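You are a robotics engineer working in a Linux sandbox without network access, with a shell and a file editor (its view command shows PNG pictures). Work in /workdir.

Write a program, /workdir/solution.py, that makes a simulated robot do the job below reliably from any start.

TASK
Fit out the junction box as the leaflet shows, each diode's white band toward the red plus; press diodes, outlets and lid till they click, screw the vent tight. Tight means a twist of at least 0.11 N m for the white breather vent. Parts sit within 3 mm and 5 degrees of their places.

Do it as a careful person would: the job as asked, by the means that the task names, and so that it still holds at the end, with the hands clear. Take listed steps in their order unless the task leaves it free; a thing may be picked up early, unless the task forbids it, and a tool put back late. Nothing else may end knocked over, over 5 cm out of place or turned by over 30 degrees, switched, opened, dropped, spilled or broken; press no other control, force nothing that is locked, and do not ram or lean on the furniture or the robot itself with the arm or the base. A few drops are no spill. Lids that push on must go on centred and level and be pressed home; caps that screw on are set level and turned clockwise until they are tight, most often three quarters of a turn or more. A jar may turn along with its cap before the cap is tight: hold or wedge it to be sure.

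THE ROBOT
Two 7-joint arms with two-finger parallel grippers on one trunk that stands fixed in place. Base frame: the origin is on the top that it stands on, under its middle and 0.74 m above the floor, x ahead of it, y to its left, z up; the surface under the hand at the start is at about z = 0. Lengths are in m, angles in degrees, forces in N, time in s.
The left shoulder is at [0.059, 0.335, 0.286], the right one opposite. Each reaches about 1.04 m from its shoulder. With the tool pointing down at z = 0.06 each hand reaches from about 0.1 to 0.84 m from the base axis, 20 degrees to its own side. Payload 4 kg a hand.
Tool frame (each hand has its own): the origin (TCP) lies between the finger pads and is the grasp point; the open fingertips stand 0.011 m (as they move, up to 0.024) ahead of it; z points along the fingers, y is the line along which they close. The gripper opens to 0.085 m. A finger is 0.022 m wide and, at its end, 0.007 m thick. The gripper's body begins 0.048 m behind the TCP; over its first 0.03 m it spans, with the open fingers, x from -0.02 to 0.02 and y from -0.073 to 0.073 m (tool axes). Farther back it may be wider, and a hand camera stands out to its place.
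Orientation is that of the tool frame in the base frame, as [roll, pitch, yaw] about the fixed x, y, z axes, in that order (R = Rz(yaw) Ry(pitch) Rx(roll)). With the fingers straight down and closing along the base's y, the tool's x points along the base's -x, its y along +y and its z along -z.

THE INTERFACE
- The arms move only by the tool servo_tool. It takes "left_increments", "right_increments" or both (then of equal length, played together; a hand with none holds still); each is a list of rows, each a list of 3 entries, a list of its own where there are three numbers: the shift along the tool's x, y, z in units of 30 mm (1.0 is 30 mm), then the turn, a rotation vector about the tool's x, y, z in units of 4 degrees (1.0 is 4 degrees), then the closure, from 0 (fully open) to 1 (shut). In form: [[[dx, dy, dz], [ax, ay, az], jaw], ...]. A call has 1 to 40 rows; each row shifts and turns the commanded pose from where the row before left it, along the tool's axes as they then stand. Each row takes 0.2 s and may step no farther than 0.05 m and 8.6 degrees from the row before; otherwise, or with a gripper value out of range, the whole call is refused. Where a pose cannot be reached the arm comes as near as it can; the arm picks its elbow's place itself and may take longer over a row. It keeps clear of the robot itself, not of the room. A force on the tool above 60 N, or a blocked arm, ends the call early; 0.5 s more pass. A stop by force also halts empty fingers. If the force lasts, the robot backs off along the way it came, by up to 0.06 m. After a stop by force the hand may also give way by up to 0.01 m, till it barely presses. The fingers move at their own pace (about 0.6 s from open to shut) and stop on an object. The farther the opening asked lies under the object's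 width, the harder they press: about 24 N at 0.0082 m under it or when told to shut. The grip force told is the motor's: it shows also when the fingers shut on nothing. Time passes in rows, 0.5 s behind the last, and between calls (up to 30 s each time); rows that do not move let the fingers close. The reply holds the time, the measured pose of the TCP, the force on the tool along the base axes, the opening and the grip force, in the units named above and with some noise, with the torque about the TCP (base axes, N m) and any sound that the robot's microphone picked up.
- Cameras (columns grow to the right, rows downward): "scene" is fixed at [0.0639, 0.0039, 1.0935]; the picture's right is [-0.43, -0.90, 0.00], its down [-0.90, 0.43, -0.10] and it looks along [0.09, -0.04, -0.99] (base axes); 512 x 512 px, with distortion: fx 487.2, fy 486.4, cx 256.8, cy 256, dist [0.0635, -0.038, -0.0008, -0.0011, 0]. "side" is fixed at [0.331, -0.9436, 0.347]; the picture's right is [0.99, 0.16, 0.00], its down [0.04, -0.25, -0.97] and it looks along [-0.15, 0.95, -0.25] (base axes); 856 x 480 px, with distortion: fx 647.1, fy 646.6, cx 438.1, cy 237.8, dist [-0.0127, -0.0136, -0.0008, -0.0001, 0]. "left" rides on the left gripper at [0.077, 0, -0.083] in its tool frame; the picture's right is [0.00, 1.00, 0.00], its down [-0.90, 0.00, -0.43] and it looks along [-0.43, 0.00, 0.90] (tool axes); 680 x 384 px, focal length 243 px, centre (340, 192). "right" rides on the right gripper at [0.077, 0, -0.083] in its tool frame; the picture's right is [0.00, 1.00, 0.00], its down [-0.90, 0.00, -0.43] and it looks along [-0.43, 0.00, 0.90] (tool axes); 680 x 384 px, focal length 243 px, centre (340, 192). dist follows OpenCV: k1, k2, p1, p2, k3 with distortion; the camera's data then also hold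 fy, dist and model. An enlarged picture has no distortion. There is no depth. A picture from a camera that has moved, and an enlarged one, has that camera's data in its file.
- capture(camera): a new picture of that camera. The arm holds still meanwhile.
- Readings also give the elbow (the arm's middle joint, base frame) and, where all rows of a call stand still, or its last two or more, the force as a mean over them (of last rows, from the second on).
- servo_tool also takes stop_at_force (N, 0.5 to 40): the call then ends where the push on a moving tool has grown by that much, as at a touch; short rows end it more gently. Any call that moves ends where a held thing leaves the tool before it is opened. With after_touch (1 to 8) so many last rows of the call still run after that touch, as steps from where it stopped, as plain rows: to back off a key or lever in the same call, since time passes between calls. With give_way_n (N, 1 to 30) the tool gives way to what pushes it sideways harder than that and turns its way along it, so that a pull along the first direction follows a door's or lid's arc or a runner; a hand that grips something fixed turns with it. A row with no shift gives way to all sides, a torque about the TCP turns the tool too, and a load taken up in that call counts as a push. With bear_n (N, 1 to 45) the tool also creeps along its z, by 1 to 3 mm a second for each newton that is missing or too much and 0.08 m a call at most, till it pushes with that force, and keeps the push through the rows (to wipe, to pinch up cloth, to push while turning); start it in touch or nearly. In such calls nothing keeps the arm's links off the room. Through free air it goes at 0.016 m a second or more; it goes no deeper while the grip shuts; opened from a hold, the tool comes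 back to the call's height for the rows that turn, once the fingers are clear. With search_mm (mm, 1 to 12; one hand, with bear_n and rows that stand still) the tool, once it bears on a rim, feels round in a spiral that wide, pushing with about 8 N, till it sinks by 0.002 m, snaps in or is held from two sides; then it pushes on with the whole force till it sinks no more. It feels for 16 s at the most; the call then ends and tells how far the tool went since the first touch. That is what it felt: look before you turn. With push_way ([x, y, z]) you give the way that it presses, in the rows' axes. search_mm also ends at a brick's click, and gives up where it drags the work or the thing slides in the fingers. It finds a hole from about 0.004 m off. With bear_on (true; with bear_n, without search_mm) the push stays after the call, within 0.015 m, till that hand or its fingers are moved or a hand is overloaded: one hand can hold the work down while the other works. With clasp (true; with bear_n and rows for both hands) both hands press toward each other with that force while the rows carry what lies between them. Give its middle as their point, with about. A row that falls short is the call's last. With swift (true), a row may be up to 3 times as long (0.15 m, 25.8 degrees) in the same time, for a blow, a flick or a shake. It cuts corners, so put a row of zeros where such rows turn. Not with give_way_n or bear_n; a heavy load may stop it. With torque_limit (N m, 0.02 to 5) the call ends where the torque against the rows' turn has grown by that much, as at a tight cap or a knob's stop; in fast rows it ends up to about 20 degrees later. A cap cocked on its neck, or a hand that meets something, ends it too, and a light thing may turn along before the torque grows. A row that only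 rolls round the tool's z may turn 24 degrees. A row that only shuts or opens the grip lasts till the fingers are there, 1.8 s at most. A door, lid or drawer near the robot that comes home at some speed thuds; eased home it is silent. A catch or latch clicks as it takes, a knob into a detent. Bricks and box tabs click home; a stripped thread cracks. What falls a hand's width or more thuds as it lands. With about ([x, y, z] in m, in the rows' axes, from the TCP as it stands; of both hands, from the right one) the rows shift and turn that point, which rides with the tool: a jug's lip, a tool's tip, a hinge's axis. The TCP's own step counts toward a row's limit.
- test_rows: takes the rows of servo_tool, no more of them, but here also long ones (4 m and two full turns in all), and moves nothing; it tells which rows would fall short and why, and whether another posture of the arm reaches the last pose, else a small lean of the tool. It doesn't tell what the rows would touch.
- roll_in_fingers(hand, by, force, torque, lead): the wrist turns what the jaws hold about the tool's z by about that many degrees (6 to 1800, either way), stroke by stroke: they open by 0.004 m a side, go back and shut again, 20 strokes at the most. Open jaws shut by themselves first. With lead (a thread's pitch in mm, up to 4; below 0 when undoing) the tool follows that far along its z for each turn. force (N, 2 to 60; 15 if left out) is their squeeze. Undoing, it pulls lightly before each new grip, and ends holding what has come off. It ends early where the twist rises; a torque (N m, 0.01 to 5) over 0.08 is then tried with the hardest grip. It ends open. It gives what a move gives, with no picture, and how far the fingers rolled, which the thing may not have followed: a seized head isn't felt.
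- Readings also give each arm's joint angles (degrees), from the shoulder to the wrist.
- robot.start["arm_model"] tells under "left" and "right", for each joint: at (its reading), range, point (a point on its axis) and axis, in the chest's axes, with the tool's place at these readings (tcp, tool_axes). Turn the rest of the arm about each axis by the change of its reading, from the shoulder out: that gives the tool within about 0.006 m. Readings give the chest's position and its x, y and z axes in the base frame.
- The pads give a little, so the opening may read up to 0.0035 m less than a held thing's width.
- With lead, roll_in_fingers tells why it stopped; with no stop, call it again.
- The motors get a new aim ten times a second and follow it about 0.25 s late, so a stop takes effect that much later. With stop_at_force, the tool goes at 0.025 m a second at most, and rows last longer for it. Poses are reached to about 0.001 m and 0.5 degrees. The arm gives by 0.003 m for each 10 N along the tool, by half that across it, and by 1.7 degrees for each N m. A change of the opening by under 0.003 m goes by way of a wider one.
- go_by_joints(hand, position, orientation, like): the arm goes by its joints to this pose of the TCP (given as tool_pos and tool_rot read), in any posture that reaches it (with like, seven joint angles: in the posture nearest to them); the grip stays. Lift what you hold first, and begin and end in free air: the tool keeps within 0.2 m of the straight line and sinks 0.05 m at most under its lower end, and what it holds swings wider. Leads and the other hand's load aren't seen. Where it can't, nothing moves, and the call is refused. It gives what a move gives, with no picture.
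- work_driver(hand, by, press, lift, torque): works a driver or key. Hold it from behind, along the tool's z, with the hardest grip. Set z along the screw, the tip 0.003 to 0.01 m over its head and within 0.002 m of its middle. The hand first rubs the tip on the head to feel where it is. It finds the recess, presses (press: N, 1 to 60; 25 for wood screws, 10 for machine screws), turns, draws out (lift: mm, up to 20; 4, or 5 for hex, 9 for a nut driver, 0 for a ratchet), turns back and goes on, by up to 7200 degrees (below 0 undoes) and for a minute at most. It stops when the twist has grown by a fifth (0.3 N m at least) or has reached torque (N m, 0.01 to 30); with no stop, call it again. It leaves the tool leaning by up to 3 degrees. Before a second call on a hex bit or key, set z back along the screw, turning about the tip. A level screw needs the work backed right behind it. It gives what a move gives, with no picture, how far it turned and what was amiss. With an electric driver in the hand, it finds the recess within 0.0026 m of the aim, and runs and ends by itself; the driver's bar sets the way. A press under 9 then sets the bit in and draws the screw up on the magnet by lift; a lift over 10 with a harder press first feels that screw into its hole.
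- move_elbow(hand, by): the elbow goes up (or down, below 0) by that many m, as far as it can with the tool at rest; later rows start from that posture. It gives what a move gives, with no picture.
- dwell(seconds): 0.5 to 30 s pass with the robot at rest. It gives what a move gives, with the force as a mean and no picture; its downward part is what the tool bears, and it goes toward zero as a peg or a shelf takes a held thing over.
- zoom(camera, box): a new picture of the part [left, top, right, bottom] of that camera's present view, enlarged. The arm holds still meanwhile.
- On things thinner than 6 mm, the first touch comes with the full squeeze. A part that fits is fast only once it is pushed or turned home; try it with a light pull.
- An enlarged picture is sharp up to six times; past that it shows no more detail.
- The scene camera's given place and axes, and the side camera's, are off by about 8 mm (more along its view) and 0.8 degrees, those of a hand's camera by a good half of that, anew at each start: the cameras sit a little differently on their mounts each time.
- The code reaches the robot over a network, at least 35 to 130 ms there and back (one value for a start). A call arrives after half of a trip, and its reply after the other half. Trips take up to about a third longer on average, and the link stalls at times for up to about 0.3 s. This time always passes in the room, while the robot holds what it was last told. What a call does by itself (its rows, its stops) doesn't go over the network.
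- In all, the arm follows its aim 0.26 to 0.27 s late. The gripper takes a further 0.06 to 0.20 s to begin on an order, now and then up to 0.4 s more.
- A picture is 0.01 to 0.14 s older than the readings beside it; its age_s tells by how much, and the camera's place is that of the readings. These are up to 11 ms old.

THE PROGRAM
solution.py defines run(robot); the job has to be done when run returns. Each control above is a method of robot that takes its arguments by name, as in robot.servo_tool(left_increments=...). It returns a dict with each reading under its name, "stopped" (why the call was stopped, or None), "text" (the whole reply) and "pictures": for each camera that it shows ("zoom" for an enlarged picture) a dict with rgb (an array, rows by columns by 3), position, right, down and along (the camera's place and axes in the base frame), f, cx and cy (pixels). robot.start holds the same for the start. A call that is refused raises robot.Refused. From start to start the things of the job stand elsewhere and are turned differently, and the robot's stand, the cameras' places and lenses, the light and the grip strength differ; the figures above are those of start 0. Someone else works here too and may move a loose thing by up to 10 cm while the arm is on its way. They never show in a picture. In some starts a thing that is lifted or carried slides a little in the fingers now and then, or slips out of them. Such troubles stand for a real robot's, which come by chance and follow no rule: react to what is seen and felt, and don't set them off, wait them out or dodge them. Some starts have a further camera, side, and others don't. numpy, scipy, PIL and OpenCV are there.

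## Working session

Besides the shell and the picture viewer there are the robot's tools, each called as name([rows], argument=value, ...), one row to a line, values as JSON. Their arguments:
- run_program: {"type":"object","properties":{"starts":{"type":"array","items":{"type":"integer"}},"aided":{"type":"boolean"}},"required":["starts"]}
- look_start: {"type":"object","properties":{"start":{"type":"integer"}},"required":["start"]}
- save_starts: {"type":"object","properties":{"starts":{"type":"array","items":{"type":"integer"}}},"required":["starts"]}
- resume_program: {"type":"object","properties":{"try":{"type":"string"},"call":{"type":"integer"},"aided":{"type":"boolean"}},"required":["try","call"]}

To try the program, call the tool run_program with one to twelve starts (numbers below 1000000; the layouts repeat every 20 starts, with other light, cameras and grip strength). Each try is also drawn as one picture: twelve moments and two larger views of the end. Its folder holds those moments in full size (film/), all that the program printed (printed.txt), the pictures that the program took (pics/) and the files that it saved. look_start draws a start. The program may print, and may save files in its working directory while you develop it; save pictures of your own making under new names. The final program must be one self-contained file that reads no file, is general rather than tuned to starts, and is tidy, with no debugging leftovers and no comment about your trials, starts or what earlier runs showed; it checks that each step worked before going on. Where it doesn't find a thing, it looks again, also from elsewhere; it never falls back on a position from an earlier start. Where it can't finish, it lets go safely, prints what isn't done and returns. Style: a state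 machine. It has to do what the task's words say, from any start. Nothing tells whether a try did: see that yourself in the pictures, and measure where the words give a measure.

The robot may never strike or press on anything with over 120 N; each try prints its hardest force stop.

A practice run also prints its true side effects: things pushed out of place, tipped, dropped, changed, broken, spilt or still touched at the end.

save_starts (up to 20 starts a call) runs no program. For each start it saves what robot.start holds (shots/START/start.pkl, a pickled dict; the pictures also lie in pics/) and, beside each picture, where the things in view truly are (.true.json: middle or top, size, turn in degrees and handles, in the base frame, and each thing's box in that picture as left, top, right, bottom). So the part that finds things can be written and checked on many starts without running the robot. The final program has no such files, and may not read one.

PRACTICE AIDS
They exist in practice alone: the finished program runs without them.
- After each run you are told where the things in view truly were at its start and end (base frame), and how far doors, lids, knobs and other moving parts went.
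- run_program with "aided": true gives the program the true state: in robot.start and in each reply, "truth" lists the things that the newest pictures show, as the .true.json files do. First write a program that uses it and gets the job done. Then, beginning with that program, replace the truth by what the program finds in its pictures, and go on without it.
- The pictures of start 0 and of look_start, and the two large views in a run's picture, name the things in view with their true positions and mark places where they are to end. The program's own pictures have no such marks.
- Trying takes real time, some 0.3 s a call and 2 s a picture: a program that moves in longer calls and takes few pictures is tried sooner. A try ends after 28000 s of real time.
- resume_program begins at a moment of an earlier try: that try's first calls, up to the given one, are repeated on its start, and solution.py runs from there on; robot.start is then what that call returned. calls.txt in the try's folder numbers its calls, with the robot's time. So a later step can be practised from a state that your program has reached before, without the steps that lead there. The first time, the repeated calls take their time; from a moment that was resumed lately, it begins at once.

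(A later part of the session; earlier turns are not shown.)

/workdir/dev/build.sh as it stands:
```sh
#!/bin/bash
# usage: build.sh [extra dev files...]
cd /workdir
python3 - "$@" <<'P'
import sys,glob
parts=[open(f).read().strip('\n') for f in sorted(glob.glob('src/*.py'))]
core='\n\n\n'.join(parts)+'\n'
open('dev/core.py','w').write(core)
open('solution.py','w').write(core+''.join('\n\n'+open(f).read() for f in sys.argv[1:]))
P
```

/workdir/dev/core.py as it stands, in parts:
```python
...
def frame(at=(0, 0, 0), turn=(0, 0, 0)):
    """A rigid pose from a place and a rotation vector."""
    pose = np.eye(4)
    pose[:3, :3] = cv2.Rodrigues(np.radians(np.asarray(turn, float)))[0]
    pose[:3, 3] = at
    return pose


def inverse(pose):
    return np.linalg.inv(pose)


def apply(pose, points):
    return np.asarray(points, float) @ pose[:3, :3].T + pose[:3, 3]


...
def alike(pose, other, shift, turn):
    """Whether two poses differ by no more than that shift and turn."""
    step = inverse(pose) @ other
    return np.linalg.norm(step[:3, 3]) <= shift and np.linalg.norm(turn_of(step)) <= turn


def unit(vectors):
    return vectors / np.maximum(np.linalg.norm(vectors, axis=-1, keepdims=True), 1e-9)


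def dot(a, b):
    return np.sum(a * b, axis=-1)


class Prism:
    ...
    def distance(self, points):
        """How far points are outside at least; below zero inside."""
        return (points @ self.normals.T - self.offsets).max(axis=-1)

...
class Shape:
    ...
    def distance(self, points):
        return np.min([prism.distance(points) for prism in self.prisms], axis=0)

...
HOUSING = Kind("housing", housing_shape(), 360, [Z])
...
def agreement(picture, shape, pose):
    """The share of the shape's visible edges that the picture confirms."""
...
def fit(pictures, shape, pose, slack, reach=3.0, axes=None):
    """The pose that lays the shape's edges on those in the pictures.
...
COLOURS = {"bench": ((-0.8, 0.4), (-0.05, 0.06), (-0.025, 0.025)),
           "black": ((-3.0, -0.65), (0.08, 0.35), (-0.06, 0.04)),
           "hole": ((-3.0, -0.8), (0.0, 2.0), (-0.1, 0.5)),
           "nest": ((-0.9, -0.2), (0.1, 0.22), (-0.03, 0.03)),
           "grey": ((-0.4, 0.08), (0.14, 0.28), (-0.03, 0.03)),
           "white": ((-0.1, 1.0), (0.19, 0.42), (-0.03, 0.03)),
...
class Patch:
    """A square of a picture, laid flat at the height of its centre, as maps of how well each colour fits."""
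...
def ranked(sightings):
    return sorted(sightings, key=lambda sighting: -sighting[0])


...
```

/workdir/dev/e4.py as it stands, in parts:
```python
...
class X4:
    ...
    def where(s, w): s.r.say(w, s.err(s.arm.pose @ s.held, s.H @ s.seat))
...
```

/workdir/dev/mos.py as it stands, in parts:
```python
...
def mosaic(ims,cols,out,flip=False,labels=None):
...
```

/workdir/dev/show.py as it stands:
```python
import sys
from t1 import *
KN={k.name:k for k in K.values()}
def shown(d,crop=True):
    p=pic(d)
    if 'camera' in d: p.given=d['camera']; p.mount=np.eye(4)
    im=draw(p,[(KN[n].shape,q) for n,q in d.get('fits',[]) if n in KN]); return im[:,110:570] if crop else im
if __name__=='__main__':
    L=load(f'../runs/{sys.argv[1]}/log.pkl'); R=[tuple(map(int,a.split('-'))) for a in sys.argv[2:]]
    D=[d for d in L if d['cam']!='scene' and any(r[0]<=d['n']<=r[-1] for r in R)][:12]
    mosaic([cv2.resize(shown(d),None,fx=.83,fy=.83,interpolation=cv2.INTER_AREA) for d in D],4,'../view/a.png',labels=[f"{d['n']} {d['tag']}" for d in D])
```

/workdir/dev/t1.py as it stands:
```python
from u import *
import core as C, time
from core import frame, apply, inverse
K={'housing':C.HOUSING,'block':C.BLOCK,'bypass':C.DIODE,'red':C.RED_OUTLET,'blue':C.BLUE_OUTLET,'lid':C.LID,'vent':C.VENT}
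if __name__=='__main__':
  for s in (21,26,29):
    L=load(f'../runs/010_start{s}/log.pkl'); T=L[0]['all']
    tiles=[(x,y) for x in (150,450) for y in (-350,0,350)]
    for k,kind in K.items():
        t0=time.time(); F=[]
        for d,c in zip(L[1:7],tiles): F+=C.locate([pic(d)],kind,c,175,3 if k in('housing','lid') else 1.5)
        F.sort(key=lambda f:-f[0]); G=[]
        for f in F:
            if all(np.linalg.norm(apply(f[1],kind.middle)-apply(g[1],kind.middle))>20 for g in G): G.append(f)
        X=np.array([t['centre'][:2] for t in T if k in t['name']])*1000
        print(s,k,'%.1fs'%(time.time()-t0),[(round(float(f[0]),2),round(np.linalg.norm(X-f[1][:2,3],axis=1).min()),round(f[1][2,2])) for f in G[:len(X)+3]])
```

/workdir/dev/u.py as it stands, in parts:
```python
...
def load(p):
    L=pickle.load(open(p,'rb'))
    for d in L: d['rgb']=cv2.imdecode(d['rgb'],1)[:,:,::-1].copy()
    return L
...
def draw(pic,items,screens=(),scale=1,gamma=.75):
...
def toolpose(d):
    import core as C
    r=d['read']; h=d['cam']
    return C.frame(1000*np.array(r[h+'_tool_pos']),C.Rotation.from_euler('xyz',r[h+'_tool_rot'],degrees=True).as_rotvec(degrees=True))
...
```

```bash
cd /workdir; cat > src/37_stray.py <<'P'
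# ---------------------------------------------------------------- finding a thing that lies anyhow

KIN = {"ivory": "white", "grey": "white", "nest": "black", "hole": "black"}
ANYHOW = np.array([4, 4, 4, 12, 12, 12])


def skin(shape, dice):
    """Points spread over a shape's surface, their normals and their colours."""
    points = dice.uniform(shape.corners.min(axis=0) - 1, shape.corners.max(axis=0) + 1, (20000, 3))
    points = points[np.abs(shape.distance(points) - 0.3) < 0.3][:300]
    prisms = [min(shape.prisms, key=lambda prism: prism.distance(point)) for point in points]
    rows = [(point, prism.normals[np.argmax(prism.normals @ point - prism.offsets)], prism.colour)
            for point, prism in zip(points, prisms) if prism.colour in COLOURS]
    return [np.array(column) for column in zip(*rows)]


class Evidence:
    """What the colours in one picture, beyond those of its known screens, say about a thing's pose."""

    def __init__(self, picture, kind, centre, radius):
        self.patch = patch = Patch(picture, (centre[0], centre[1], 20), radius, max(0.7, radius / 130))
        self.points, self.normals, colours = skin(kind.shape, np.random.default_rng(0))
        names, self.layers, counts = np.unique(colours, return_inverse=True, return_counts=True)
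        self.weights = counts[self.layers] ** -0.5 / np.sqrt(counts).sum()
        eye = picture.eye
        nearest = np.full(patch.seen.shape, eye[2] / (eye[2] - patch.centre[2]))
        expected = np.full(patch.seen.shape, "bench", "U8")
        for shape, pose in picture.screens:
            for prism in shape.prisms:
                entry = prism.entry(apply(inverse(pose), eye), (patch.points - eye) @ pose[:3, :3])
                expected[entry < nearest] = KIN.get(prism.colour, prism.colour)
                nearest = np.minimum(entry, nearest)
        self.ground = np.where(patch.seen, eye[2] + nearest * (patch.centre[2] - eye[2]), np.inf)
        self.matches = np.array([patch.maps[name] for name in names])
        usual = [np.maximum(ndimage.binary_dilation(expected == KIN.get(name, name), iterations=2),
                            1.5 * ndimage.uniform_filter(patch.maps[name], round(4 * kind.radius / patch.cell)))
                 for name in names]
        self.gains = self.matches * (2 - np.minimum(usual, 1)) - 1

    def _read(self, table, poses):
        """The table's values under the surface points, how squarely each is seen, and which are hidden."""
        patch, eye, turns = self.patch, self.patch.picture.eye, poses[:, :3, :3].transpose(0, 2, 1)
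        rays = self.points @ turns + poses[:, None, :3, 3] - eye
        flat = eye[:2] + rays[..., :2] * (patch.centre[2] - eye[2]) / rays[..., 2:] - patch.centre[:2]
        cells = np.clip(np.round(flat / patch.cell).astype(int) + patch.half, 0, 2 * patch.half)
        rows, columns = cells[..., 1], cells[..., 0]
        facing = self.weights * np.maximum(0, -dot(self.normals @ turns, unit(rays)))
        return table[self.layers, rows, columns], facing, eye[2] + rays[..., 2] < self.ground[rows, columns] - 1

    def gain(self, poses):
        """How much each pose explains, less what it contradicts."""
        gains, facing, hidden = self._read(self.gains, poses)
        return dot(np.where(hidden, -0.3, gains), facing)

    def likeness(self, pose):
        matches, facing, hidden = self._read(self.matches, pose[None])
        return np.average(np.where(hidden, 0.3, matches), weights=facing)

    def clues(self, count, radius, dice):
        """Random points on the lines of sight to where the thing's colours stand out."""
        patch, eye = self.patch, self.patch.picture.eye
        odds = np.maximum(self.gains, 0) ** 2 * (np.abs(patch.points - patch.centre).max(axis=-1) < radius)
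        odds = (odds / (odds.sum(axis=(1, 2), keepdims=True) + 20)).sum(axis=0).ravel() + 1e-12
        rays = dice.choice(patch.points.reshape(-1, 3), count, p=odds / odds.sum()) - eye
        return eye + rays * (dice.uniform(4, 62, (count, 1)) - eye[2]) / rays[:, 2:]


def rummage(pictures, kind, centre, radius):
    """Seeks the thing at any height and tilt, first by its colours and then by its edges: (merit, pose), the best first."""
    dice = np.random.default_rng(0)
    views = [Evidence(picture, kind, centre, radius + kind.radius + 15) for picture in pictures]

    def poses_of(states):
        poses = np.tile(np.eye(4), (len(states), 1, 1))
        poses[:, :3, :3], poses[:, :3, 3] = Rotation.from_quat(states[:, 3:]).as_matrix(), states[:, :3]
        return poses @ frame(-kind.middle)

    def gain(poses):
        return np.mean([view.gain(poses) for view in views], axis=0)

    states = np.c_[views[0].clues(6000, radius, dice), unit(dice.normal(size=(6000, 4)))]
    for scale, count in zip(np.geomspace(1, 0.08, 28), np.geomspace(400, 50, 28).astype(int)):
        states = states[np.argsort(-gain(poses_of(states)))[:count]]
        jolts = dice.normal(size=(count, 12, 7)) * np.linspace(0, scale, 12)[:, None]
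        tries = states[:, None] + jolts * np.repeat((0.2 * kind.radius + 3, 0.3), (3, 4))
        states = tries[np.arange(count), gain(poses_of(tries.reshape(-1, 7))).reshape(count, -1).argmax(axis=1)]
    guesses, sightings = [], []
    for merit, guess in ranked(zip(gain(poses_of(states)), poses_of(states))):
        if merit > 0.01 and len(guesses) < 14 and not any(alike(guess, other, 3, 12) for other in guesses):
            guesses.append(guess)
            pose = fit(pictures, kind.shape, fit(pictures, kind.shape, guess, ANYHOW, 2 + kind.radius / 16), ANYHOW, 1.5)
            sightings.append((np.mean([view.likeness(pose) * agreement(picture, kind.shape, pose)
                                       for view, picture in zip(views, pictures)]), pose))
    return ranked(sighting for sighting in sightings if gain(sighting[1][None])[0] > 0)
P
dev/build.sh; cd dev; cat > t8.py <<'P'
from show import *
import time
def ctx(run,n):
    S=pickle.load(open(f'../runs/{run}/snaps.pkl','rb')); s=S[max(k for k in S if k<n)]
    known=[(C.HOUSING.shape,s['housing'])]+[(k.shape,s['housing']@q) for (k,_),q in zip(C.STEPS,s['seats'])]
    return s,known
_L={}
def pics(run,ns):
    if run not in _L: _L[run]={d['n']:d for d in pickle.load(open(f'../runs/{run}/log.pkl','rb'))}
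    s,known=ctx(run,ns[0]); P=[]
    for n in ns:
        d=dict(_L[run][n]); d['rgb']=cv2.imdecode(d['rgb'],1)[:,:,::-1].copy(); p=pic(d)
        m,g,_=s['arms'][d['cam']=='right']; p.mount=m; p.given=toolpose(d)@g; p.screens+=known; P.append(p)
    return P,s,d
if __name__=='__main__':
    ims=[]
    for run,ns,kind,c,r in [('015_start9',(971,974),C.RED_OUTLET,(328,-30),95),('015_start9',(971,974),C.DIODE,(328,-30),95),('015_start9',(971,974),C.BLOCK,(328,-30),95),('015_start9',(971,974),C.VENT,(420,-60),95),('015_start18',(227,230),C.DIODE,(295,-205),40),('015_start18',(191,194),C.DIODE,(515,86),40)]:
        P,s,d=pics(run,ns); t=time.time(); S=C.rummage(P,kind,c,r)
        print(kind.name,'%.1fs'%(time.time()-t),[(round(m,2),apply(q,kind.middle).round().tolist(),q[2,:3].round(2).tolist()) for m,q in S[:3]])
        if S: ims+=[cv2.resize(draw(p,[(kind.shape,S[0][1])])[:,110:570],None,fx=.83,fy=.83,interpolation=cv2.INTER_AREA) for p in P]
    mosaic(ims,4,'../view/a.png')
P
OMP_NUM_THREADS=1 python3 t8.py | sed 's/np.float64//g'
```

```text
red outlet 9.8s [((0.52), [276.0, 10.0, 41.0], [0.78, -0.37, -0.51]), ((0.52), [276.0, 10.0, 41.0], [0.78, -0.37, -0.51]), ((0.47), [275.0, 9.0, 41.0], [0.71, -0.27, -0.65])]
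diode 6.1s []
terminal block 9.6s [((0.31), [312.0, -56.0, 23.0], [0.34, -0.55, -0.76]), ((0.31), [311.0, -55.0, 24.0], [-0.28, 0.41, -0.87]), ((0.28), [310.0, -55.0, 22.0], [0.01, -0.46, -0.89])]
vent 8.2s [((0.7), [444.0, -88.0, 10.0], [0.18, 0.01, 0.98]), ((0.69), [444.0, -87.0, 10.0], [-0.03, 0.19, 0.98]), ((0.68), [446.0, -87.0, 10.0], [-0.02, 0.05, 1.0])]
diode 7.2s [((0.67), [295.0, -205.0, 8.0], [-1.0, -0.01, -0.01]), ((0.66), [291.0, -200.0, 8.0], [1.0, -0.01, 0.01]), ((0.66), [291.0, -200.0, 8.0], [1.0, -0.01, 0.01])]
diode 6.4s [((0.58), [515.0, 86.0, 17.0], [-0.03, 0.02, -1.0]), ((0.56), [517.0, 89.0, 13.0], [0.99, 0.01, 0.13]), ((0.56), [517.0, 89.0, 13.0], [0.99, 0.01, 0.13])]
```

```bash
cd /workdir && wc -l src/*.py dev/*.py && cat src/00_head.py src/10_geom.py src/20_parts.py
```

```text
    11 src/00_head.py
   142 src/10_geom.py
   129 src/20_parts.py
   142 src/30_vision.py
   115 src/35_find.py
    94 src/37_stray.py
   226 src/40_arm.py
    72 src/50_bench.py
    70 src/60_grip.py
   453 src/70_job.py
    38 dev/ba0.py
    47 dev/ba1.py
    35 dev/ba2.py
  1472 dev/core.py
    10 dev/e1.py
    40 dev/e2.py
    12 dev/e3.py
    82 dev/e4.py
     8 dev/e5.py
    17 dev/e6.py
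     6 dev/ed.py
    95 dev/lib0.py
    40 dev/mkres.py
    14 dev/mos.py
    25 dev/res.py
    11 dev/show.py
     9 dev/show2.py
    16 dev/t1.py
    50 dev/t2.py
    16 dev/t3.py
    15 dev/t4.py
    11 dev/t5.py
    13 dev/t6.py
    14 dev/t7.py
    21 dev/t8.py
    26 dev/trace.py
    22 dev/truth.py
    44 dev/u.py
    47 dev/watch.py
  3710 total
import itertools
import re
from dataclasses import dataclass, field
from enum import Enum, auto
from functools import lru_cache

import cv2
import numpy as np
from scipy import ndimage
from scipy.optimize import least_squares
from scipy.spatial.transform import Rotation
# ---------------------------------------------------------------- frames and solids

X, Y, Z = np.eye(3)


def frame(at=(0, 0, 0), turn=(0, 0, 0)):
    """A rigid pose from a place and a rotation vector."""
    pose = np.eye(4)
    pose[:3, :3] = cv2.Rodrigues(np.radians(np.asarray(turn, float)))[0]
    pose[:3, 3] = at
    return pose


def inverse(pose):
    return np.linalg.inv(pose)


def apply(pose, points):
    return np.asarray(points, float) @ pose[:3, :3].T + pose[:3, 3]


def turn_of(pose):
    return Rotation.from_matrix(pose[:3, :3]).as_rotvec(degrees=True)


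def heading_of(pose):
    return np.degrees(np.arctan2(pose[1, 0], pose[0, 0]))


def levelled(pose):
    return frame(pose[:3, 3], heading_of(pose) * Z)


def alike(pose, other, shift, turn):
    """Whether two poses differ by no more than that shift and turn."""
    step = inverse(pose) @ other
    return np.linalg.norm(step[:3, 3]) <= shift and np.linalg.norm(turn_of(step)) <= turn


def unit(vectors):
    return vectors / np.maximum(np.linalg.norm(vectors, axis=-1, keepdims=True), 1e-9)


def dot(a, b):
    return np.sum(a * b, axis=-1)


class Prism:
    """A convex anticlockwise outline, drawn out along one axis."""

    def __init__(self, colour, outline, span, axis=2, fillet=0.0):
        self.colour, self.fillet = colour, fillet
        self.flat = span[1] - span[0] < 0.1
        self.round = len(outline) > 8
        axes = np.roll(np.eye(3), axis + 1, axis=1)
        ring = np.asarray(outline, float) @ axes[:2]
        self.axis = axes[2]
        self.rings = [ring + end * self.axis for end in span]
        self.corners = np.vstack(self.rings)
        self.sides = unit(np.cross(np.roll(ring, -1, axis=0) - ring, self.axis))
        self.normals = np.vstack([self.sides, -self.axis, self.axis])
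        self.offsets = np.r_[dot(self.sides, ring), -span[0], span[1]]

    def distance(self, points):
        """How far points are outside at least; below zero inside."""
        return (points @ self.normals.T - self.offsets).max(axis=-1)

    def entry(self, origin, rays):
        """At what multiple of each ray it enters the prism; infinite where it misses."""
        slope = rays @ self.normals.T + 1e-12
        crossing = (self.offsets - self.normals @ origin) / slope
        near = np.where(slope < 0, crossing, 0).max(axis=-1)
        far = np.where(slope > 0, crossing, np.inf).min(axis=-1)
        return np.where(near < far, near, np.inf)

    def edges(self):
        """Yields each edge's ends, its two faces' normals and whether it is a true corner."""
        low, high = self.rings
        for i, side in enumerate(self.sides):
            j = (i + 1) % len(low)
            yield high[i], high[j], self.axis, side, True
            if not self.flat:
                yield low[i], low[j], -self.axis, side, True
                yield low[i], high[i], self.sides[i - 1], side, not self.round


def box(colour, x, y, z, fillet=0.0):
    """Each extent is a pair of ends, or a length about zero."""
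    x, y, z = (sorted(e) if np.ndim(e) else (-e / 2, e / 2) for e in (x, y, z))
    return Prism(colour, [(x[0], y[0]), (x[1], y[0]), (x[1], y[1]), (x[0], y[1])], z, 2, fillet)


def rod(colour, centre, diameter, span, axis=2, fillet=0.0):
    angles = np.linspace(0, 2 * np.pi, 24, endpoint=False)
    outline = centre + 0.503 * diameter * np.c_[np.cos(angles), np.sin(angles)]
    return Prism(colour, outline, span, axis, fillet)


class Shape:
    """A union of prisms, with sample points along the edges that a picture can show."""

    def __init__(self, prisms, spacing=1.0):
        self.prisms = prisms
        self.corners = np.vstack([prism.corners for prism in prisms])
        table = np.vstack([self._samples(prism, spacing) for prism in prisms])
        self.points, self.tangents, self.first, self.second = np.hsplit(table[:, :12], 4)
        self.sharp, self.flat, self.fillets = table[:, 12] > 0, table[:, 13] > 0, table[:, 14:]

    def _samples(self, prism, spacing):
        rows = []
        for a, b, first, second, sharp in prism.edges():
            count = max(1, round(np.linalg.norm(b - a) / spacing))
            rest = np.r_[unit(b - a), first, second, sharp, prism.flat, prism.fillet * sharp]
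            rows += [np.r_[a + (b - a) * (i + 0.5) / count, rest] for i in range(count)]
        rows = np.array(rows)
        for other in self.prisms:
            if other is not prism and other.colour == prism.colour:
                for a, b in ((0.1, -0.005), (-0.005, 0.1)):
                    beside = rows[:, :3] + a * rows[:, 6:9] + b * rows[:, 9:12]
                    rows = rows[other.distance(beside) > 0]
        return rows

    def distance(self, points):
        return np.min([prism.distance(points) for prism in self.prisms], axis=0)

    def hides(self, eye, points):
        solid = [prism for prism in self.prisms if not prism.flat]
        return np.any([prism.entry(eye, points - eye) < 1 for prism in solid], axis=0)

    def outline(self, eye):
        """Points, tangents and weights of the edges that can be seen from the eye."""
        sight = unit(eye - self.points)
        first, second = dot(self.first, sight) > 0, dot(self.second, sight) > 0
        rim = first != second
        outward = self.first + self.second
        across = unit(np.cross(self.tangents, sight))
        bulge = np.where(rim[:, None], across * np.sign(dot(across, outward))[:, None], unit(outward))
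        points = self.points + self.fillets * (bulge - outward)
        seen = rim | (first & self.sharp)
        seen[seen] = ~self.hides(eye, (self.points + 0.1 * outward)[seen])
        weights = np.where(rim | self.flat, 1.0, 0.4)
        return points[seen], self.tangents[seen], weights[seen]
# ---------------------------------------------------------------- the parts

BOTH = (1, -1)
FLOOR, RIM = 10.0, 36.0      # the housing's floor and rim over the bench
ROW, PITCH = 6.0, 26.0       # the row of terminals in the housing


def about(middle, length):
    return middle - length / 2, middle + length / 2


def print_on(height):
    return height, height + 0.02


def housing_shape():
    """The housing in its nest: x points away from the notches, y toward the red plus."""
    ink, wall, front = print_on(FLOOR + 0.3), (6, RIM), (-50, -47)
    prisms = [box("red", about(37, 14.4), about(52, 4.4), ink),
              box("red", about(37, 4.4), about(52, 14.4), ink),
              box("blue", about(37, 4.4), about(-52, 14.4), ink),
              box("nest", 132, 168, (0, 5.6), 0.5),
              box("black", 100, 132, (6, FLOOR), 0.5),
              box("black", (47, 50), 132, wall, 0.5),
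              box("black", front, 132, (6, 16), 0.5)]
    prisms += [box("black", front, y, wall, 0.5) for y in ((-66, -45.4), (-32.6, 30.6), (47.4, 66))]
    for y in (PITCH, 0, -PITCH):
        prisms += [box("white", about(37, 1.15), about(y, 20.4), ink),
                   box("white", about(37, 10.4), (y + 3.8, y + 6.15), ink),
                   Prism("white", [(31.65, y - 5.25), (42.35, y - 5.25), (37, y + 4.2)], ink)]
    for side in BOTH:
        prisms += [box("black", 100, (side * 63, side * 66), wall, 0.5),
                   box("nest", (side * 50.6, side * 58.6), 106, (5, 16), 0.5),
                   box("nest", 80, (side * 66.6, side * 74.6), (5, 16), 0.5)]
        prisms += [rod("black", (ROW + side * 13, k * PITCH), 5, (9, 16.5), fillet=1)
                   for k in (-1.5, -0.5, 0.5, 1.5)]
    return Shape(prisms, 1.5)


def block_shape():
    prisms = [box("ivory", 40, 18, (0, 6)), box("brass", 40, 18, (6, 10))]
    for side in BOTH:
        prisms += [rod("hole", (side * 13, 0), 5.5, print_on(10)),
                   rod("hole", (0, side * 5), 3.4, print_on(10))]
    return Shape(prisms)


def diode_shape():
    """The white band is at +y."""
    return Shape([box("black", 14, (-11.5, 6.3), (7, 19), 0.8), box("white", 14, (6.3, 11.5), (7, 19), 0.8)]
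                 + [rod("steel", (0, side * 8), 3, (0, 7), fillet=0.6) for side in BOTH], 0.7)


def outlet_shape(colour, web, tip):
    """The origin is under the groove that takes the wall; the copper strip points along x."""
    axis = (0, 10)
    return Shape([box(colour, (1.8, 4.9), 22, (0, 20), 0.2), box(colour, (-4.9, -1.8), 22, (0, 20), 0.2),
                  box(colour, 9, web, (0, 20)), box("copper", (4.9, 38), 7.8, (4.2, 5.4)),
                  rod("black", axis, 15.3, (-13.4, -4.9), 0, 1), rod(colour, axis, 17.8, (-27.2, -13.4), 0, 1.5),
                  rod("black", axis, tip, (-40, -27.2), 0, 1.5)])


def lid_shape():
    prisms = [box("black", 100, 132, (6, 9.5), 0.8), box("black", 93, 125, (0, 6)),
              rod("black", (0, 0), 23.4, (9, 21.5), fillet=0.3), rod("hole", (0, 0), 11, print_on(21.5))]
    prisms += [box("black", about(8 * k, 3.4), (side * 13.4, side * 50), (9, 22), 0.6)
               for k in range(-2, 3) for side in BOTH]
    return Shape(prisms, 2.0)


def vent_shape():
    return Shape([rod("white", (0, 0), 21.7, (7, 18.8), fillet=0.8), rod("steel", (0, 0), 10, (0, 7), fillet=0.8),
                  rod("grey", (0, 0), 12, print_on(18.8))])


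@dataclass
class Span:
    """A line through a part along which the fingers can close on it."""
    centre: tuple
    axis: np.ndarray
    width: float
    fits_in: bool = False    # whether the fingers have room at the part's seat


@dataclass
class Kind:
    """A sort of thing. Its origin is at its bottom when it is upright."""
    name: str
    shape: Shape
    period: float            # the turn about z after which it is the same again
    ups: list                # which of its axes may point up when it lies on the bench
    spans: list = field(default_factory=list)
    shelf: float = 0.0       # the fingertips stay this far over its bottom
    entry: float = 0.0       # how far over its seat it stops when it misses the way in
    inside: float = 0.0      # how far over its seat it stops at most when it has found the way in
    clicks: bool = False

    def __post_init__(self):
        low, high = self.shape.corners.min(axis=0), self.shape.corners.max(axis=0)
        self.middle, self.top = (low + high) / 2, high[2]
        self.radius = np.linalg.norm(self.shape.corners - self.middle, axis=1).max()

    def resting(self, up):
        """Its pose on the bench, with that axis up and its middle over the origin."""
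        pose = frame(turn=Rotation.align_vectors([Z], [up])[0].as_rotvec(degrees=True))
        return frame((*-apply(pose, self.middle)[:2], -(self.shape.corners @ up).min())) @ pose


def outlet(colour, web, tip):
    nut = (-20.3, 0, 10)
    return Kind(f"{colour} outlet", outlet_shape(colour, web, tip), 360, [Z, Y, -Y, -Z],
                [Span(nut, Y, 17.8, True), Span(nut, Z, 17.8), Span((-1, 0, 6), X, 78)], 3, 20, 14, True)


HOUSING = Kind("housing", housing_shape(), 360, [Z])
BLOCK = Kind("terminal block", block_shape(), 180, [Z, Y, X, -Z],
             [Span((0, 0, 5), X, 40, True), Span((0, 0, 5), Y, 18), Span((0, 0, 5), Z, 10)], 2, 6.5, 3)
DIODE = Kind("diode", diode_shape(), 360, [Z, X, -X, Y, -Y, -Z],
             [Span((0, 0, 13), X, 14, True), Span((0, 0, 13), Y, 23), Span((0, 0, 9.5), Z, 19)], 9, 7, 4, True)
RED_OUTLET, BLUE_OUTLET = outlet("red", 16, 13.3), outlet("blue", 12, 10)
LID = Kind("lid", lid_shape(), 180, [Z], [Span((0, 0, 15), X, 23.4, True)], 11.5, 6, 3, True)
VENT = Kind("vent", vent_shape(), 15, [Z, X, -Z],
            [Span((0, 0, 13), frame(turn=a * Z)[:3, 0], 21.7, True) for a in range(0, 180, 30)], 9, 7, 5.5)

# The leaflet's steps in their order: each part and its seat in the housing.
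STEPS = ([(BLOCK, (ROW, k * PITCH, FLOOR)) for k in (1.5, 0.5, -0.5, -1.5)]
         + [(DIODE, (ROW, k * PITCH, FLOOR + 3)) for k in (1, 0, -1)]
         + [(RED_OUTLET, (-48.5, 39, 16)), (BLUE_OUTLET, (-48.5, -39, 16)),
            (LID, (0, 0, RIM - 6)), (VENT, (0, 0, 45.7))])
```

```bash
cd /workdir && cat src/70_job.py
```

```text
# ---------------------------------------------------------------- the job

IN_HAND = np.array([2, 0.3, 0.25, 0.7, 4, 1.5])
IN_NEST = np.array([1, 1, 0, 0, 0, 1])
IN_SEAT = np.array([0.5, 0.5, 0.2, 0.5, 0.5, 1])
TIGHT, THREAD = 0.16, 1.5    # the twist asked of the vent in N m, and its thread's pitch
SETBACKS_A_STEP = 14


def stretch(arm, place):
    """How far a place is from where the arm works best."""
    return abs(np.linalg.norm((place - arm.shoulder)[:2]) - 430)


class State(Enum):
    SURVEY = auto()
    CALIBRATE = auto()
    FIND = auto()
    PICK = auto()
    SET_DOWN = auto()
    CARRY = auto()
    INSERT = auto()
    PRESS = auto()
    SCREW = auto()
    CHECK = auto()
    RECOVER = auto()
    FINISH = auto()
    DONE = auto()


class Job:
    """The state machine: each state is the method of its name, which returns the next state."""

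    def __init__(self, robot):
        self.robot = robot
        self.arms = [Arm(robot, name) for name in ("left", "right")]
        self.trunk = Shape(MAST + [rod("white", arm.shoulder[:2], 110, (0, 360)) for arm in self.arms], 100)
        self.steps = list(STEPS)
        self.fitted = []             # each fitted part's shape and seat
        self.setbacks = 0
        self.scene_mount = np.eye(4)
        self.scene = self.bench = self.housing = None
        self.visited = []            # places looked at since the scene's picture was taken
        self.last_seen = None        # where the part in work was left or lost
        self.failed = []             # tool poses at which a pick came to nothing
        self.part = self.clutter = self.grip = self.seat = None
        self.held = None             # the part in the tool's frame

    def run(self):
        state = State.SURVEY
        while state is not State.DONE:
            try:
                state = getattr(self, state.name.lower())()
            except (Setback, self.robot.Refused) as trouble:
                print(f"{state.name.lower()}: {trouble}")
                self.setbacks += 1
                if state is State.FINISH:
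                    break
                state = State.RECOVER
            if self.setbacks >= SETBACKS_A_STEP and state in (State.RECOVER, State.FIND):
                state = State.FINISH
        print("Not done: " + ", ".join(kind.name for kind, _ in self.steps) if self.steps else "All parts are fitted.")

    # ------------------------------------------------------------ what is known

    @property
    def kind(self):
        return self.steps[0][0]

    def assembly(self):
        return [(HOUSING.shape, self.housing)] + [(shape, self.housing @ seat) for shape, seat in self.fitted]

    def room(self, tool, opening, clutter=None):
        """How much room the hand has at that pose."""
        points = apply(tool, hand_points(opening))
        low = points[points[:, 2] < max(70, points[:, 2].min() + 1)]
        rooms = [self.trunk.distance(points), 4 * low[:, 2]]
        if self.bench:
            rooms += [self.bench.room(points)]
            rooms += [shape.distance(apply(inverse(pose), low)) for shape, pose in self.assembly()]
        if clutter:
            rooms += [np.maximum(clutter.at(low), (low[:, 2] - 20) / 4)]
        return min(room.min() for room in rooms)

    def off_seat(self):
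        """The held part's pose as seen from its seat."""
        return inverse(self.housing @ self.seat) @ self.arm.pose @ self.held

    def failures(self, arm, tool):
        """How often that arm has failed at poses much like this one."""
        return sum(alike(pose, tool, 60, 8) + 0.5 * alike(pose, tool, 60, 70) for other, pose in self.failed if other is arm)

    # ------------------------------------------------------------ moving

    def travel(self, goal, height=CRUISE):
        def room(tool):
            return self.bench.room(apply(tool, hand_points(WIDEST))).min() if self.bench else np.inf

        self.arm.travel(goal, height, room)

    def bring(self, pose):
        """Takes the held part to a pose, passing over the box."""
        top = max(apply(place, shape.corners)[:, 2].max() for shape, place in self.assembly())
        self.travel(pose @ inverse(self.held), top + 10 + apply(self.held, self.kind.shape.corners)[:, 2].max())

    def park(self):
        if not alike(self.arm.pose, self.arm.berth, 20, 180):
            self.travel(self.arm.berth, 180)

    def use(self, arm):
        if arm is not self.arm:
            self.park()
            self.arm = arm

    def let_go(self):
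        self.arm.open_to(self.grip.width + 8)
        self.held = None
        self.arm.rise(25)

    # ------------------------------------------------------------ looking

    def viewpoints(self, arm, place, radius):
        """Two poses that show all within radius of the place from different sides, or None."""
        options, height = [], max(CRUISE, 2.1 * radius)
        rim = [apply(frame(place, side * Z), radius * X) for side in range(0, 360, 30)]
        for side, heading in itertools.product(range(0, 360, 45), range(0, 360, 30)):
            pose = hand_pose((0, 0, height), heading)
            pose[:2, 3] = (place + apply(frame(turn=side * Z), 0.65 * height * X) - (pose @ arm.lens.given)[:3, 3])[:2]
            joints = arm.posture(pose)
            in_view = arm.lens.contains(arm.lens.project(apply(inverse(pose), rim))).all()
            if in_view and joints is not None and not self.failures(arm, pose) and self.room(pose, WIDEST) > 25:
                options.append((side, arm.sign * joints[6], pose))
        pairs = [(abs(a[1] - arm.spin) + abs(b[1] - a[1]) + 200 * np.cos(np.radians(a[0] - b[0])), [a[2], b[2]])
                 for a, b in itertools.permutations(options, 2) if a[0] != b[0]]
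        return min(pairs, key=lambda pair: pair[0])[1] if pairs else None

    def visit(self, place, radius):
        """Takes the handiest arm to each of two viewpoints of the place, yielding at each."""
        def effort(arm):
            return stretch(arm, place) + 100 * (arm is not self.arm)

        for arm in sorted(self.arms, key=effort):
            poses = self.viewpoints(arm, place, radius)
            if poses:
                self.use(arm)
                arm.closure = 0.0
                for pose in poses:
                    self.failed.append((arm, pose))
                    self.travel(pose)
                    self.failed.pop()
                    yield
                return

    def leads(self, kind):
        """Yields places where the thing may be, looking ever harder."""
        if self.last_seen is not None:
            yield self.last_seen
        for afresh in (False, True):
            if afresh:
                self.park()
                self.scene, self.visited = overview(self.robot, self.scene_mount), []
                self.bench = Bench(self.scene, self.housing)
            for pose in comb(self.scene, kind, kind.ups if afresh else [Z]) if self.scene else []:
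                yield apply(pose, kind.middle)
        for place in itertools.product((400, 260, 120), (0, -190, 190, -380, 380), (0,)):
            for _ in itertools.islice(self.visit(np.array(place), 100), 1):
                for merit, pose in locate([self.arm.look(place, 200)], kind, kind.ups, place, 130)[:2]:
                    if merit > 0.25:
                        yield apply(pose, kind.middle)

    def inspect(self, place):
        """Looks closely at a place; tells whether the part in work lies there."""
        kind = self.kind
        pictures = [self.arm.look(place, kind.radius + 45, self.assembly())
                    for _ in self.visit(place, kind.radius + 18)]
        sightings = locate(pictures, kind, kind.ups, place, 30) if pictures else []
        if not sightings or sightings[0][0] < 0.4:
            return False
        self.part = sightings[0][1]
        self.last_seen = apply(self.part, kind.middle)
        self.clutter = clutter_around(pictures, self.last_seen, self.assembly() + [(kind.shape, self.part)])
        return True

    def glimpse(self, pose, slack, axes=None):
        """The part's pose from a close look at where it should be; None if it is not there."""
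        picture = self.arm.look(apply(pose, self.kind.middle), self.kind.radius + 10, self.assembly())
        pose = fit([picture], self.kind.shape, pose, slack, 2.5, axes)
        return pose if agreement(picture, self.kind.shape, pose) > 0.55 else None

    def sight(self, pose, slack, axes=None):
        pose = self.glimpse(pose, slack, axes)
        if pose is None:
            raise Setback(f"the {self.kind.name} is not where it should be")
        return pose

    def sits_at(self, seat):
        pose = self.glimpse(seat, IN_SEAT)
        return pose is not None and alike(pose, seat, 2, 4)

    def sight_in_hand(self):
        tool = self.arm.pose
        if abs(self.arm.opening - self.grip.width) > 4:
            raise Setback(f"the fingers do not hold the {self.kind.name}")
        self.held = inverse(tool) @ self.sight(tool @ self.held, IN_HAND, tool @ frame(18 * Z))

    # ------------------------------------------------------------ choosing

    def seat_for(self, arm, grip):
        """Of the seat's equal poses the one that suits the arm and the grip, or None."""
        options = []
        for heading in np.arange(0, 360, self.kind.period):
            seat = frame(self.steps[0][1], heading * Z)
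            joints = arm.posture(self.housing @ seat @ grip.pose)
            if joints is not None:
                options.append((abs(joints[6]), heading, seat))
        return next((seat for _, _, seat in sorted(options)
                     if self.room(self.housing @ seat @ grip.pose, grip.width + 6) > 0.5), None)

    def choose_grip(self):
        """The best arm and grip for the part as it lies, and the seat that goes with them."""
        up = max(self.kind.ups, key=lambda axis: self.part[2, :3] @ axis)
        best, lowest = None, 400
        for grip, arm in itertools.product(grips(self.kind, up), self.arms):
            if grip.cost > lowest:
                break
            tool = self.part @ grip.pose
            joints = arm.posture(tool)
            if joints is None or arm.posture(raised(tool, 70)) is None:
                continue
            cost = grip.cost + (abs(arm.sign * joints[6] - arm.spin) / 100 if arm is self.arm else 15)
            cost += 20 * self.failures(arm, tool) + stretch(arm, tool[:3, 3]) / 10
            cost += squeeze(self.room(tool, grip.opening, self.clutter)) if cost < lowest else 0
            if cost < lowest and closes_freely(self.kind, grip):
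                seat = self.seat_for(arm, grip) if grip.next_up is None else None
                if seat is not None or grip.next_up is not None:
                    best, lowest = (arm, grip, seat), cost
        if best is None:
            raise Setback(f"no grip reaches the {self.kind.name}")
        return best

    def suits(self, arm, tool, opening):
        """Whether the arm can work at that pose over bare bench."""
        return (arm.posture(tool) is not None and arm.posture(raised(tool, 70)) is not None
                and not self.failures(arm, tool) and self.room(tool, opening, self.bench.gaps) > 3.5)

    def choose_spot(self, up):
        """A pose on bare bench where the held part can be left with that axis up, and be taken again."""
        arm, kind = self.arm, self.kind
        places = np.array(list(itertools.product(range(160, 460, 15), range(-330, 331, 15), [0])), float)
        costs = [np.linalg.norm(place - arm.pose[:3, 3]) / 10 + stretch(arm, place) / 5 for place in places]
        costs -= np.minimum(self.bench.gaps.at(places), kind.radius + 40)
        next_grips = [grip for grip in grips(kind, up) if grip.cost == 0]
        for place in places[np.argsort(costs)]:
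            options = []
            for heading in range(0, 360, 15):
                spot = frame(place, heading * Z) @ kind.resting(up)
                tool = spot @ inverse(self.held)
                if (self.bench.gaps.at(apply(spot, kind.shape.corners)).min() > 6
                        and self.suits(arm, tool, self.grip.opening)
                        and any(self.suits(taker, spot @ grip.pose, grip.opening)
                                for taker in self.arms for grip in next_grips)):
                    joints = arm.posture(tool)
                    options.append((abs(arm.sign * joints[6] - arm.spin) + abs(joints[4]), heading, spot))
            if options:
                return min(options)[2]
        raise Setback("there is no room to set the part down")

    def way_out(self):
        """The least level shift after which the part can be lifted without catching on the box."""
        column = np.vstack([apply(raised(self.part, lift), self.kind.shape.points[::3]) for lift in range(2, 40, 6)])

        def cost(shift):
            return np.linalg.norm(shift) + squeeze(min(shape.distance(apply(inverse(pose), column + shift)).min()
                                                       for shape, pose in self.assembly()))

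        shifts = [-length * self.housing[:3, 0] for length in range(0, 30, 3)]
        return min(shifts, key=cost)

    # ------------------------------------------------------------ the states

    def survey(self):
        for self.arm in self.arms:
            self.park()
        self.scene_mount[:] = np.eye(4)
        self.scene = overview(self.robot, self.scene_mount)
        sightings = comb(self.scene, HOUSING, [Z])
        if not sightings:
            raise Setback("the housing is not to be seen")
        self.housing = levelled(sightings[0])
        return State.CALIBRATE

    def calibrate(self):
        """Finds how each camera sits on its mount, from several views of the empty housing."""
        rough = self.housing[:3, 3]
        for arm in self.arms:
            self.use(arm)
            pictures, poses = [], []
            for spin, aside, height in ((-80, 0, 110), (-80, 90, 210), (80, -90, 210), (80, 0, 110)):
                self.travel(hand_pose(rough + height * Z, arm.bearing(rough) + 180 + spin) @ frame((-30, aside, 0)))
                picture = arm.look(rough + 20 * Z, 110)
                for _, pose in locate([picture], HOUSING, [Z], rough, 45)[:1]:
                    pictures.append(picture)
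                    poses.append(fit_at_any_depth(picture, HOUSING.shape, levelled(pose)))
            if len(pictures) < 3:
                raise Setback("the hand's camera does not find the housing")
            self.housing = fit_mount(pictures, HOUSING.shape, poses)
            if min(agreement(picture, HOUSING.shape, self.housing) for picture in pictures) < 0.55:
                raise Setback("the views of the housing disagree")
        self.scene_mount[:] = inverse(self.scene.given) @ frame(self.housing[:3, 3] - rough) @ self.scene.given
        self.bench = Bench(self.scene, self.housing)
        return State.FIND

    def find(self):
        for place in self.leads(self.kind):
            fresh = place is self.last_seen or all(np.linalg.norm(place - other) > 15 for other in self.visited)
            if fresh and self.bench.room(place[None] * (1, 1, 0))[0] > 0:
                self.visited.append(place)
                self.last_seen = None
                if self.inspect(place):
                    return State.PICK
        raise Setback(f"no {self.kind.name} is to be seen")

    def pick(self):
        arm, self.grip, self.seat = self.choose_grip()
        grip = self.grip
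        self.failed.append((arm, self.part @ grip.pose))
        self.use(arm)
        arm.closure = 1 - grip.opening / WIDEST
        self.travel(raised(self.part @ grip.pose, 55))
        for height in (20, 0):
            self.part = self.sight(self.part, ON_BENCH)
            if not arm.feel(raised(self.part @ grip.pose, height), 5):
                raise Setback(f"the fingers meet something beside the {self.kind.name}")
        self.part = self.sight(self.part, ON_BENCH)
        arm.open_to(0)
        self.held = inverse(arm.pose) @ self.part
        self.held[1, 3] -= (self.held @ grip.pose @ frame(18 * Z))[1, 3]
        shift = self.way_out()
        if shift.any():
            arm.feel(frame(shift + 1.5 * Z) @ arm.pose, 3)
        arm.rise(12)
        self.sight_in_hand()
        self.failed = []
        return State.CARRY if grip.next_up is None else State.SET_DOWN

    def set_down(self):
        """Stands the part on bare bench, turned as the grip allows, to take it anew."""
        arm = self.arm
        spot = self.choose_spot(Z if self.grip.next_up is None else self.grip.next_up)
        self.setbacks += 1
        self.failed.append((arm, spot @ inverse(self.held)))
        self.bring(raised(spot, 30))
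        self.failed.pop()
        self.sight_in_hand()
        arm.feel(raised(spot @ inverse(self.held), 4), 5)
        arm.feel(raised(spot @ inverse(self.held), -4), 1)
        self.last_seen = apply(spot, self.kind.middle)
        self.let_go()
        return State.FIND

    def carry(self):
        """Brings the part just over its seat, measuring both with the same camera."""
        arm, kind = self.arm, self.kind
        self.bring(raised(self.housing @ self.seat, max(kind.entry + 10, RIM + 10 - self.seat[2, 3])))
        self.sight_in_hand()
        picture = arm.look(apply(self.housing, 20 * Z), 85, self.assembly()[1:] + [(kind.shape, arm.pose @ self.held)])
        self.housing = fit([picture], HOUSING.shape, self.housing, IN_NEST, 1.5)
        for tolerance in (0.4, 0.5, 0.6, 0.7):
            arm.feel(raised(self.housing @ self.seat @ inverse(self.held), kind.entry + 2.5), 5)
            if np.hypot(*self.off_seat()[:2, 3]) < tolerance:
                break
        return State.INSERT

    def insert(self):
        """Lowers the part till it touches, and feels for the way in if it does not sink."""
        arm, kind = self.arm, self.kind
        arm.heard = ""
        arm.feel(raised(arm.pose, -self.off_seat()[2, 3] - 2), 1.5)
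        arm.bear(6, 6)
        for force in (10, 12, 14):
            if arm.heard_click or self.off_seat()[2, 3] < min(kind.inside, 5.5):
                break
            arm.bear(force, 5, search_mm=3)
            arm.bear(force - 2, 8)
        if self.off_seat()[2, 3] > kind.inside and not arm.heard_click:
            raise Setback(f"the {kind.name} does not go in")
        if kind is VENT:
            return State.SCREW
        self.let_go()
        return State.PRESS if kind.clicks and not arm.heard_click else State.CHECK

    def press(self):
        """Presses on the part's top with the shut fingers till it clicks."""
        arm, kind = self.arm, self.kind
        top = hand_pose(apply(self.housing @ self.seat, (kind.top + fingertip(0)) * Z), heading_of(arm.pose @ DOWN))
        arm.open_to(0)
        arm.feel(raised(top, arm.pose[2, 3] - top[2, 3]), 5)
        arm.feel(raised(top, -3), 2)
        for force in (22, 32, 42):
            arm.bear(force, 10)
            if arm.heard_click:
                break
        arm.rise(15)
        arm.open_to(60)
        if not arm.heard_click:
            raise Setback(f"the {kind.name} does not click")
        return State.CHECK

    def screw(self):
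        """Turns the vent clockwise till its twist has risen."""
        arm = self.arm
        for _ in range(3):
            arm.reading = self.robot.roll_in_fingers(hand=arm.name, by=900, force=15, torque=TIGHT, lead=THREAD)
            if arm.reading["stopped"]:
                break
        reason = arm.reading["stopped"] or "the twist does not rise"
        self.let_go()
        if "rose to the torque" not in reason:
            raise Setback(f"the vent is not tight: {reason}")
        return State.CHECK

    def check(self):
        """Looks whether the part sits in its seat, if need be from several sides."""
        seat = self.housing @ self.seat
        views = itertools.chain([None], self.visit(apply(seat, self.kind.middle), self.kind.radius))
        if not any(self.sits_at(seat) for _ in views):
            raise Setback(f"the {self.kind.name} does not sit in its seat")
        self.fitted.append((self.steps.pop(0)[0].shape, self.seat))
        self.setbacks, self.last_seen = 0, None
        return State.FIND if self.steps else State.FINISH

    def recover(self):
        arm = self.arm
        if self.bench is None:
            return State.SURVEY
        if self.held is not None and abs(arm.opening - self.grip.width) < 4:
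            arm.rise(20)
            return State.SET_DOWN
        if self.held is not None:
            self.held = self.scene = self.last_seen = None
        arm.rise(max(0.0, CRUISE - arm.pose[2, 3]))
        return State.FIND

    def finish(self):
        if self.held is not None:
            self.set_down()
        self.park()
        return State.DONE


def run(robot):
    Job(robot).run()
```

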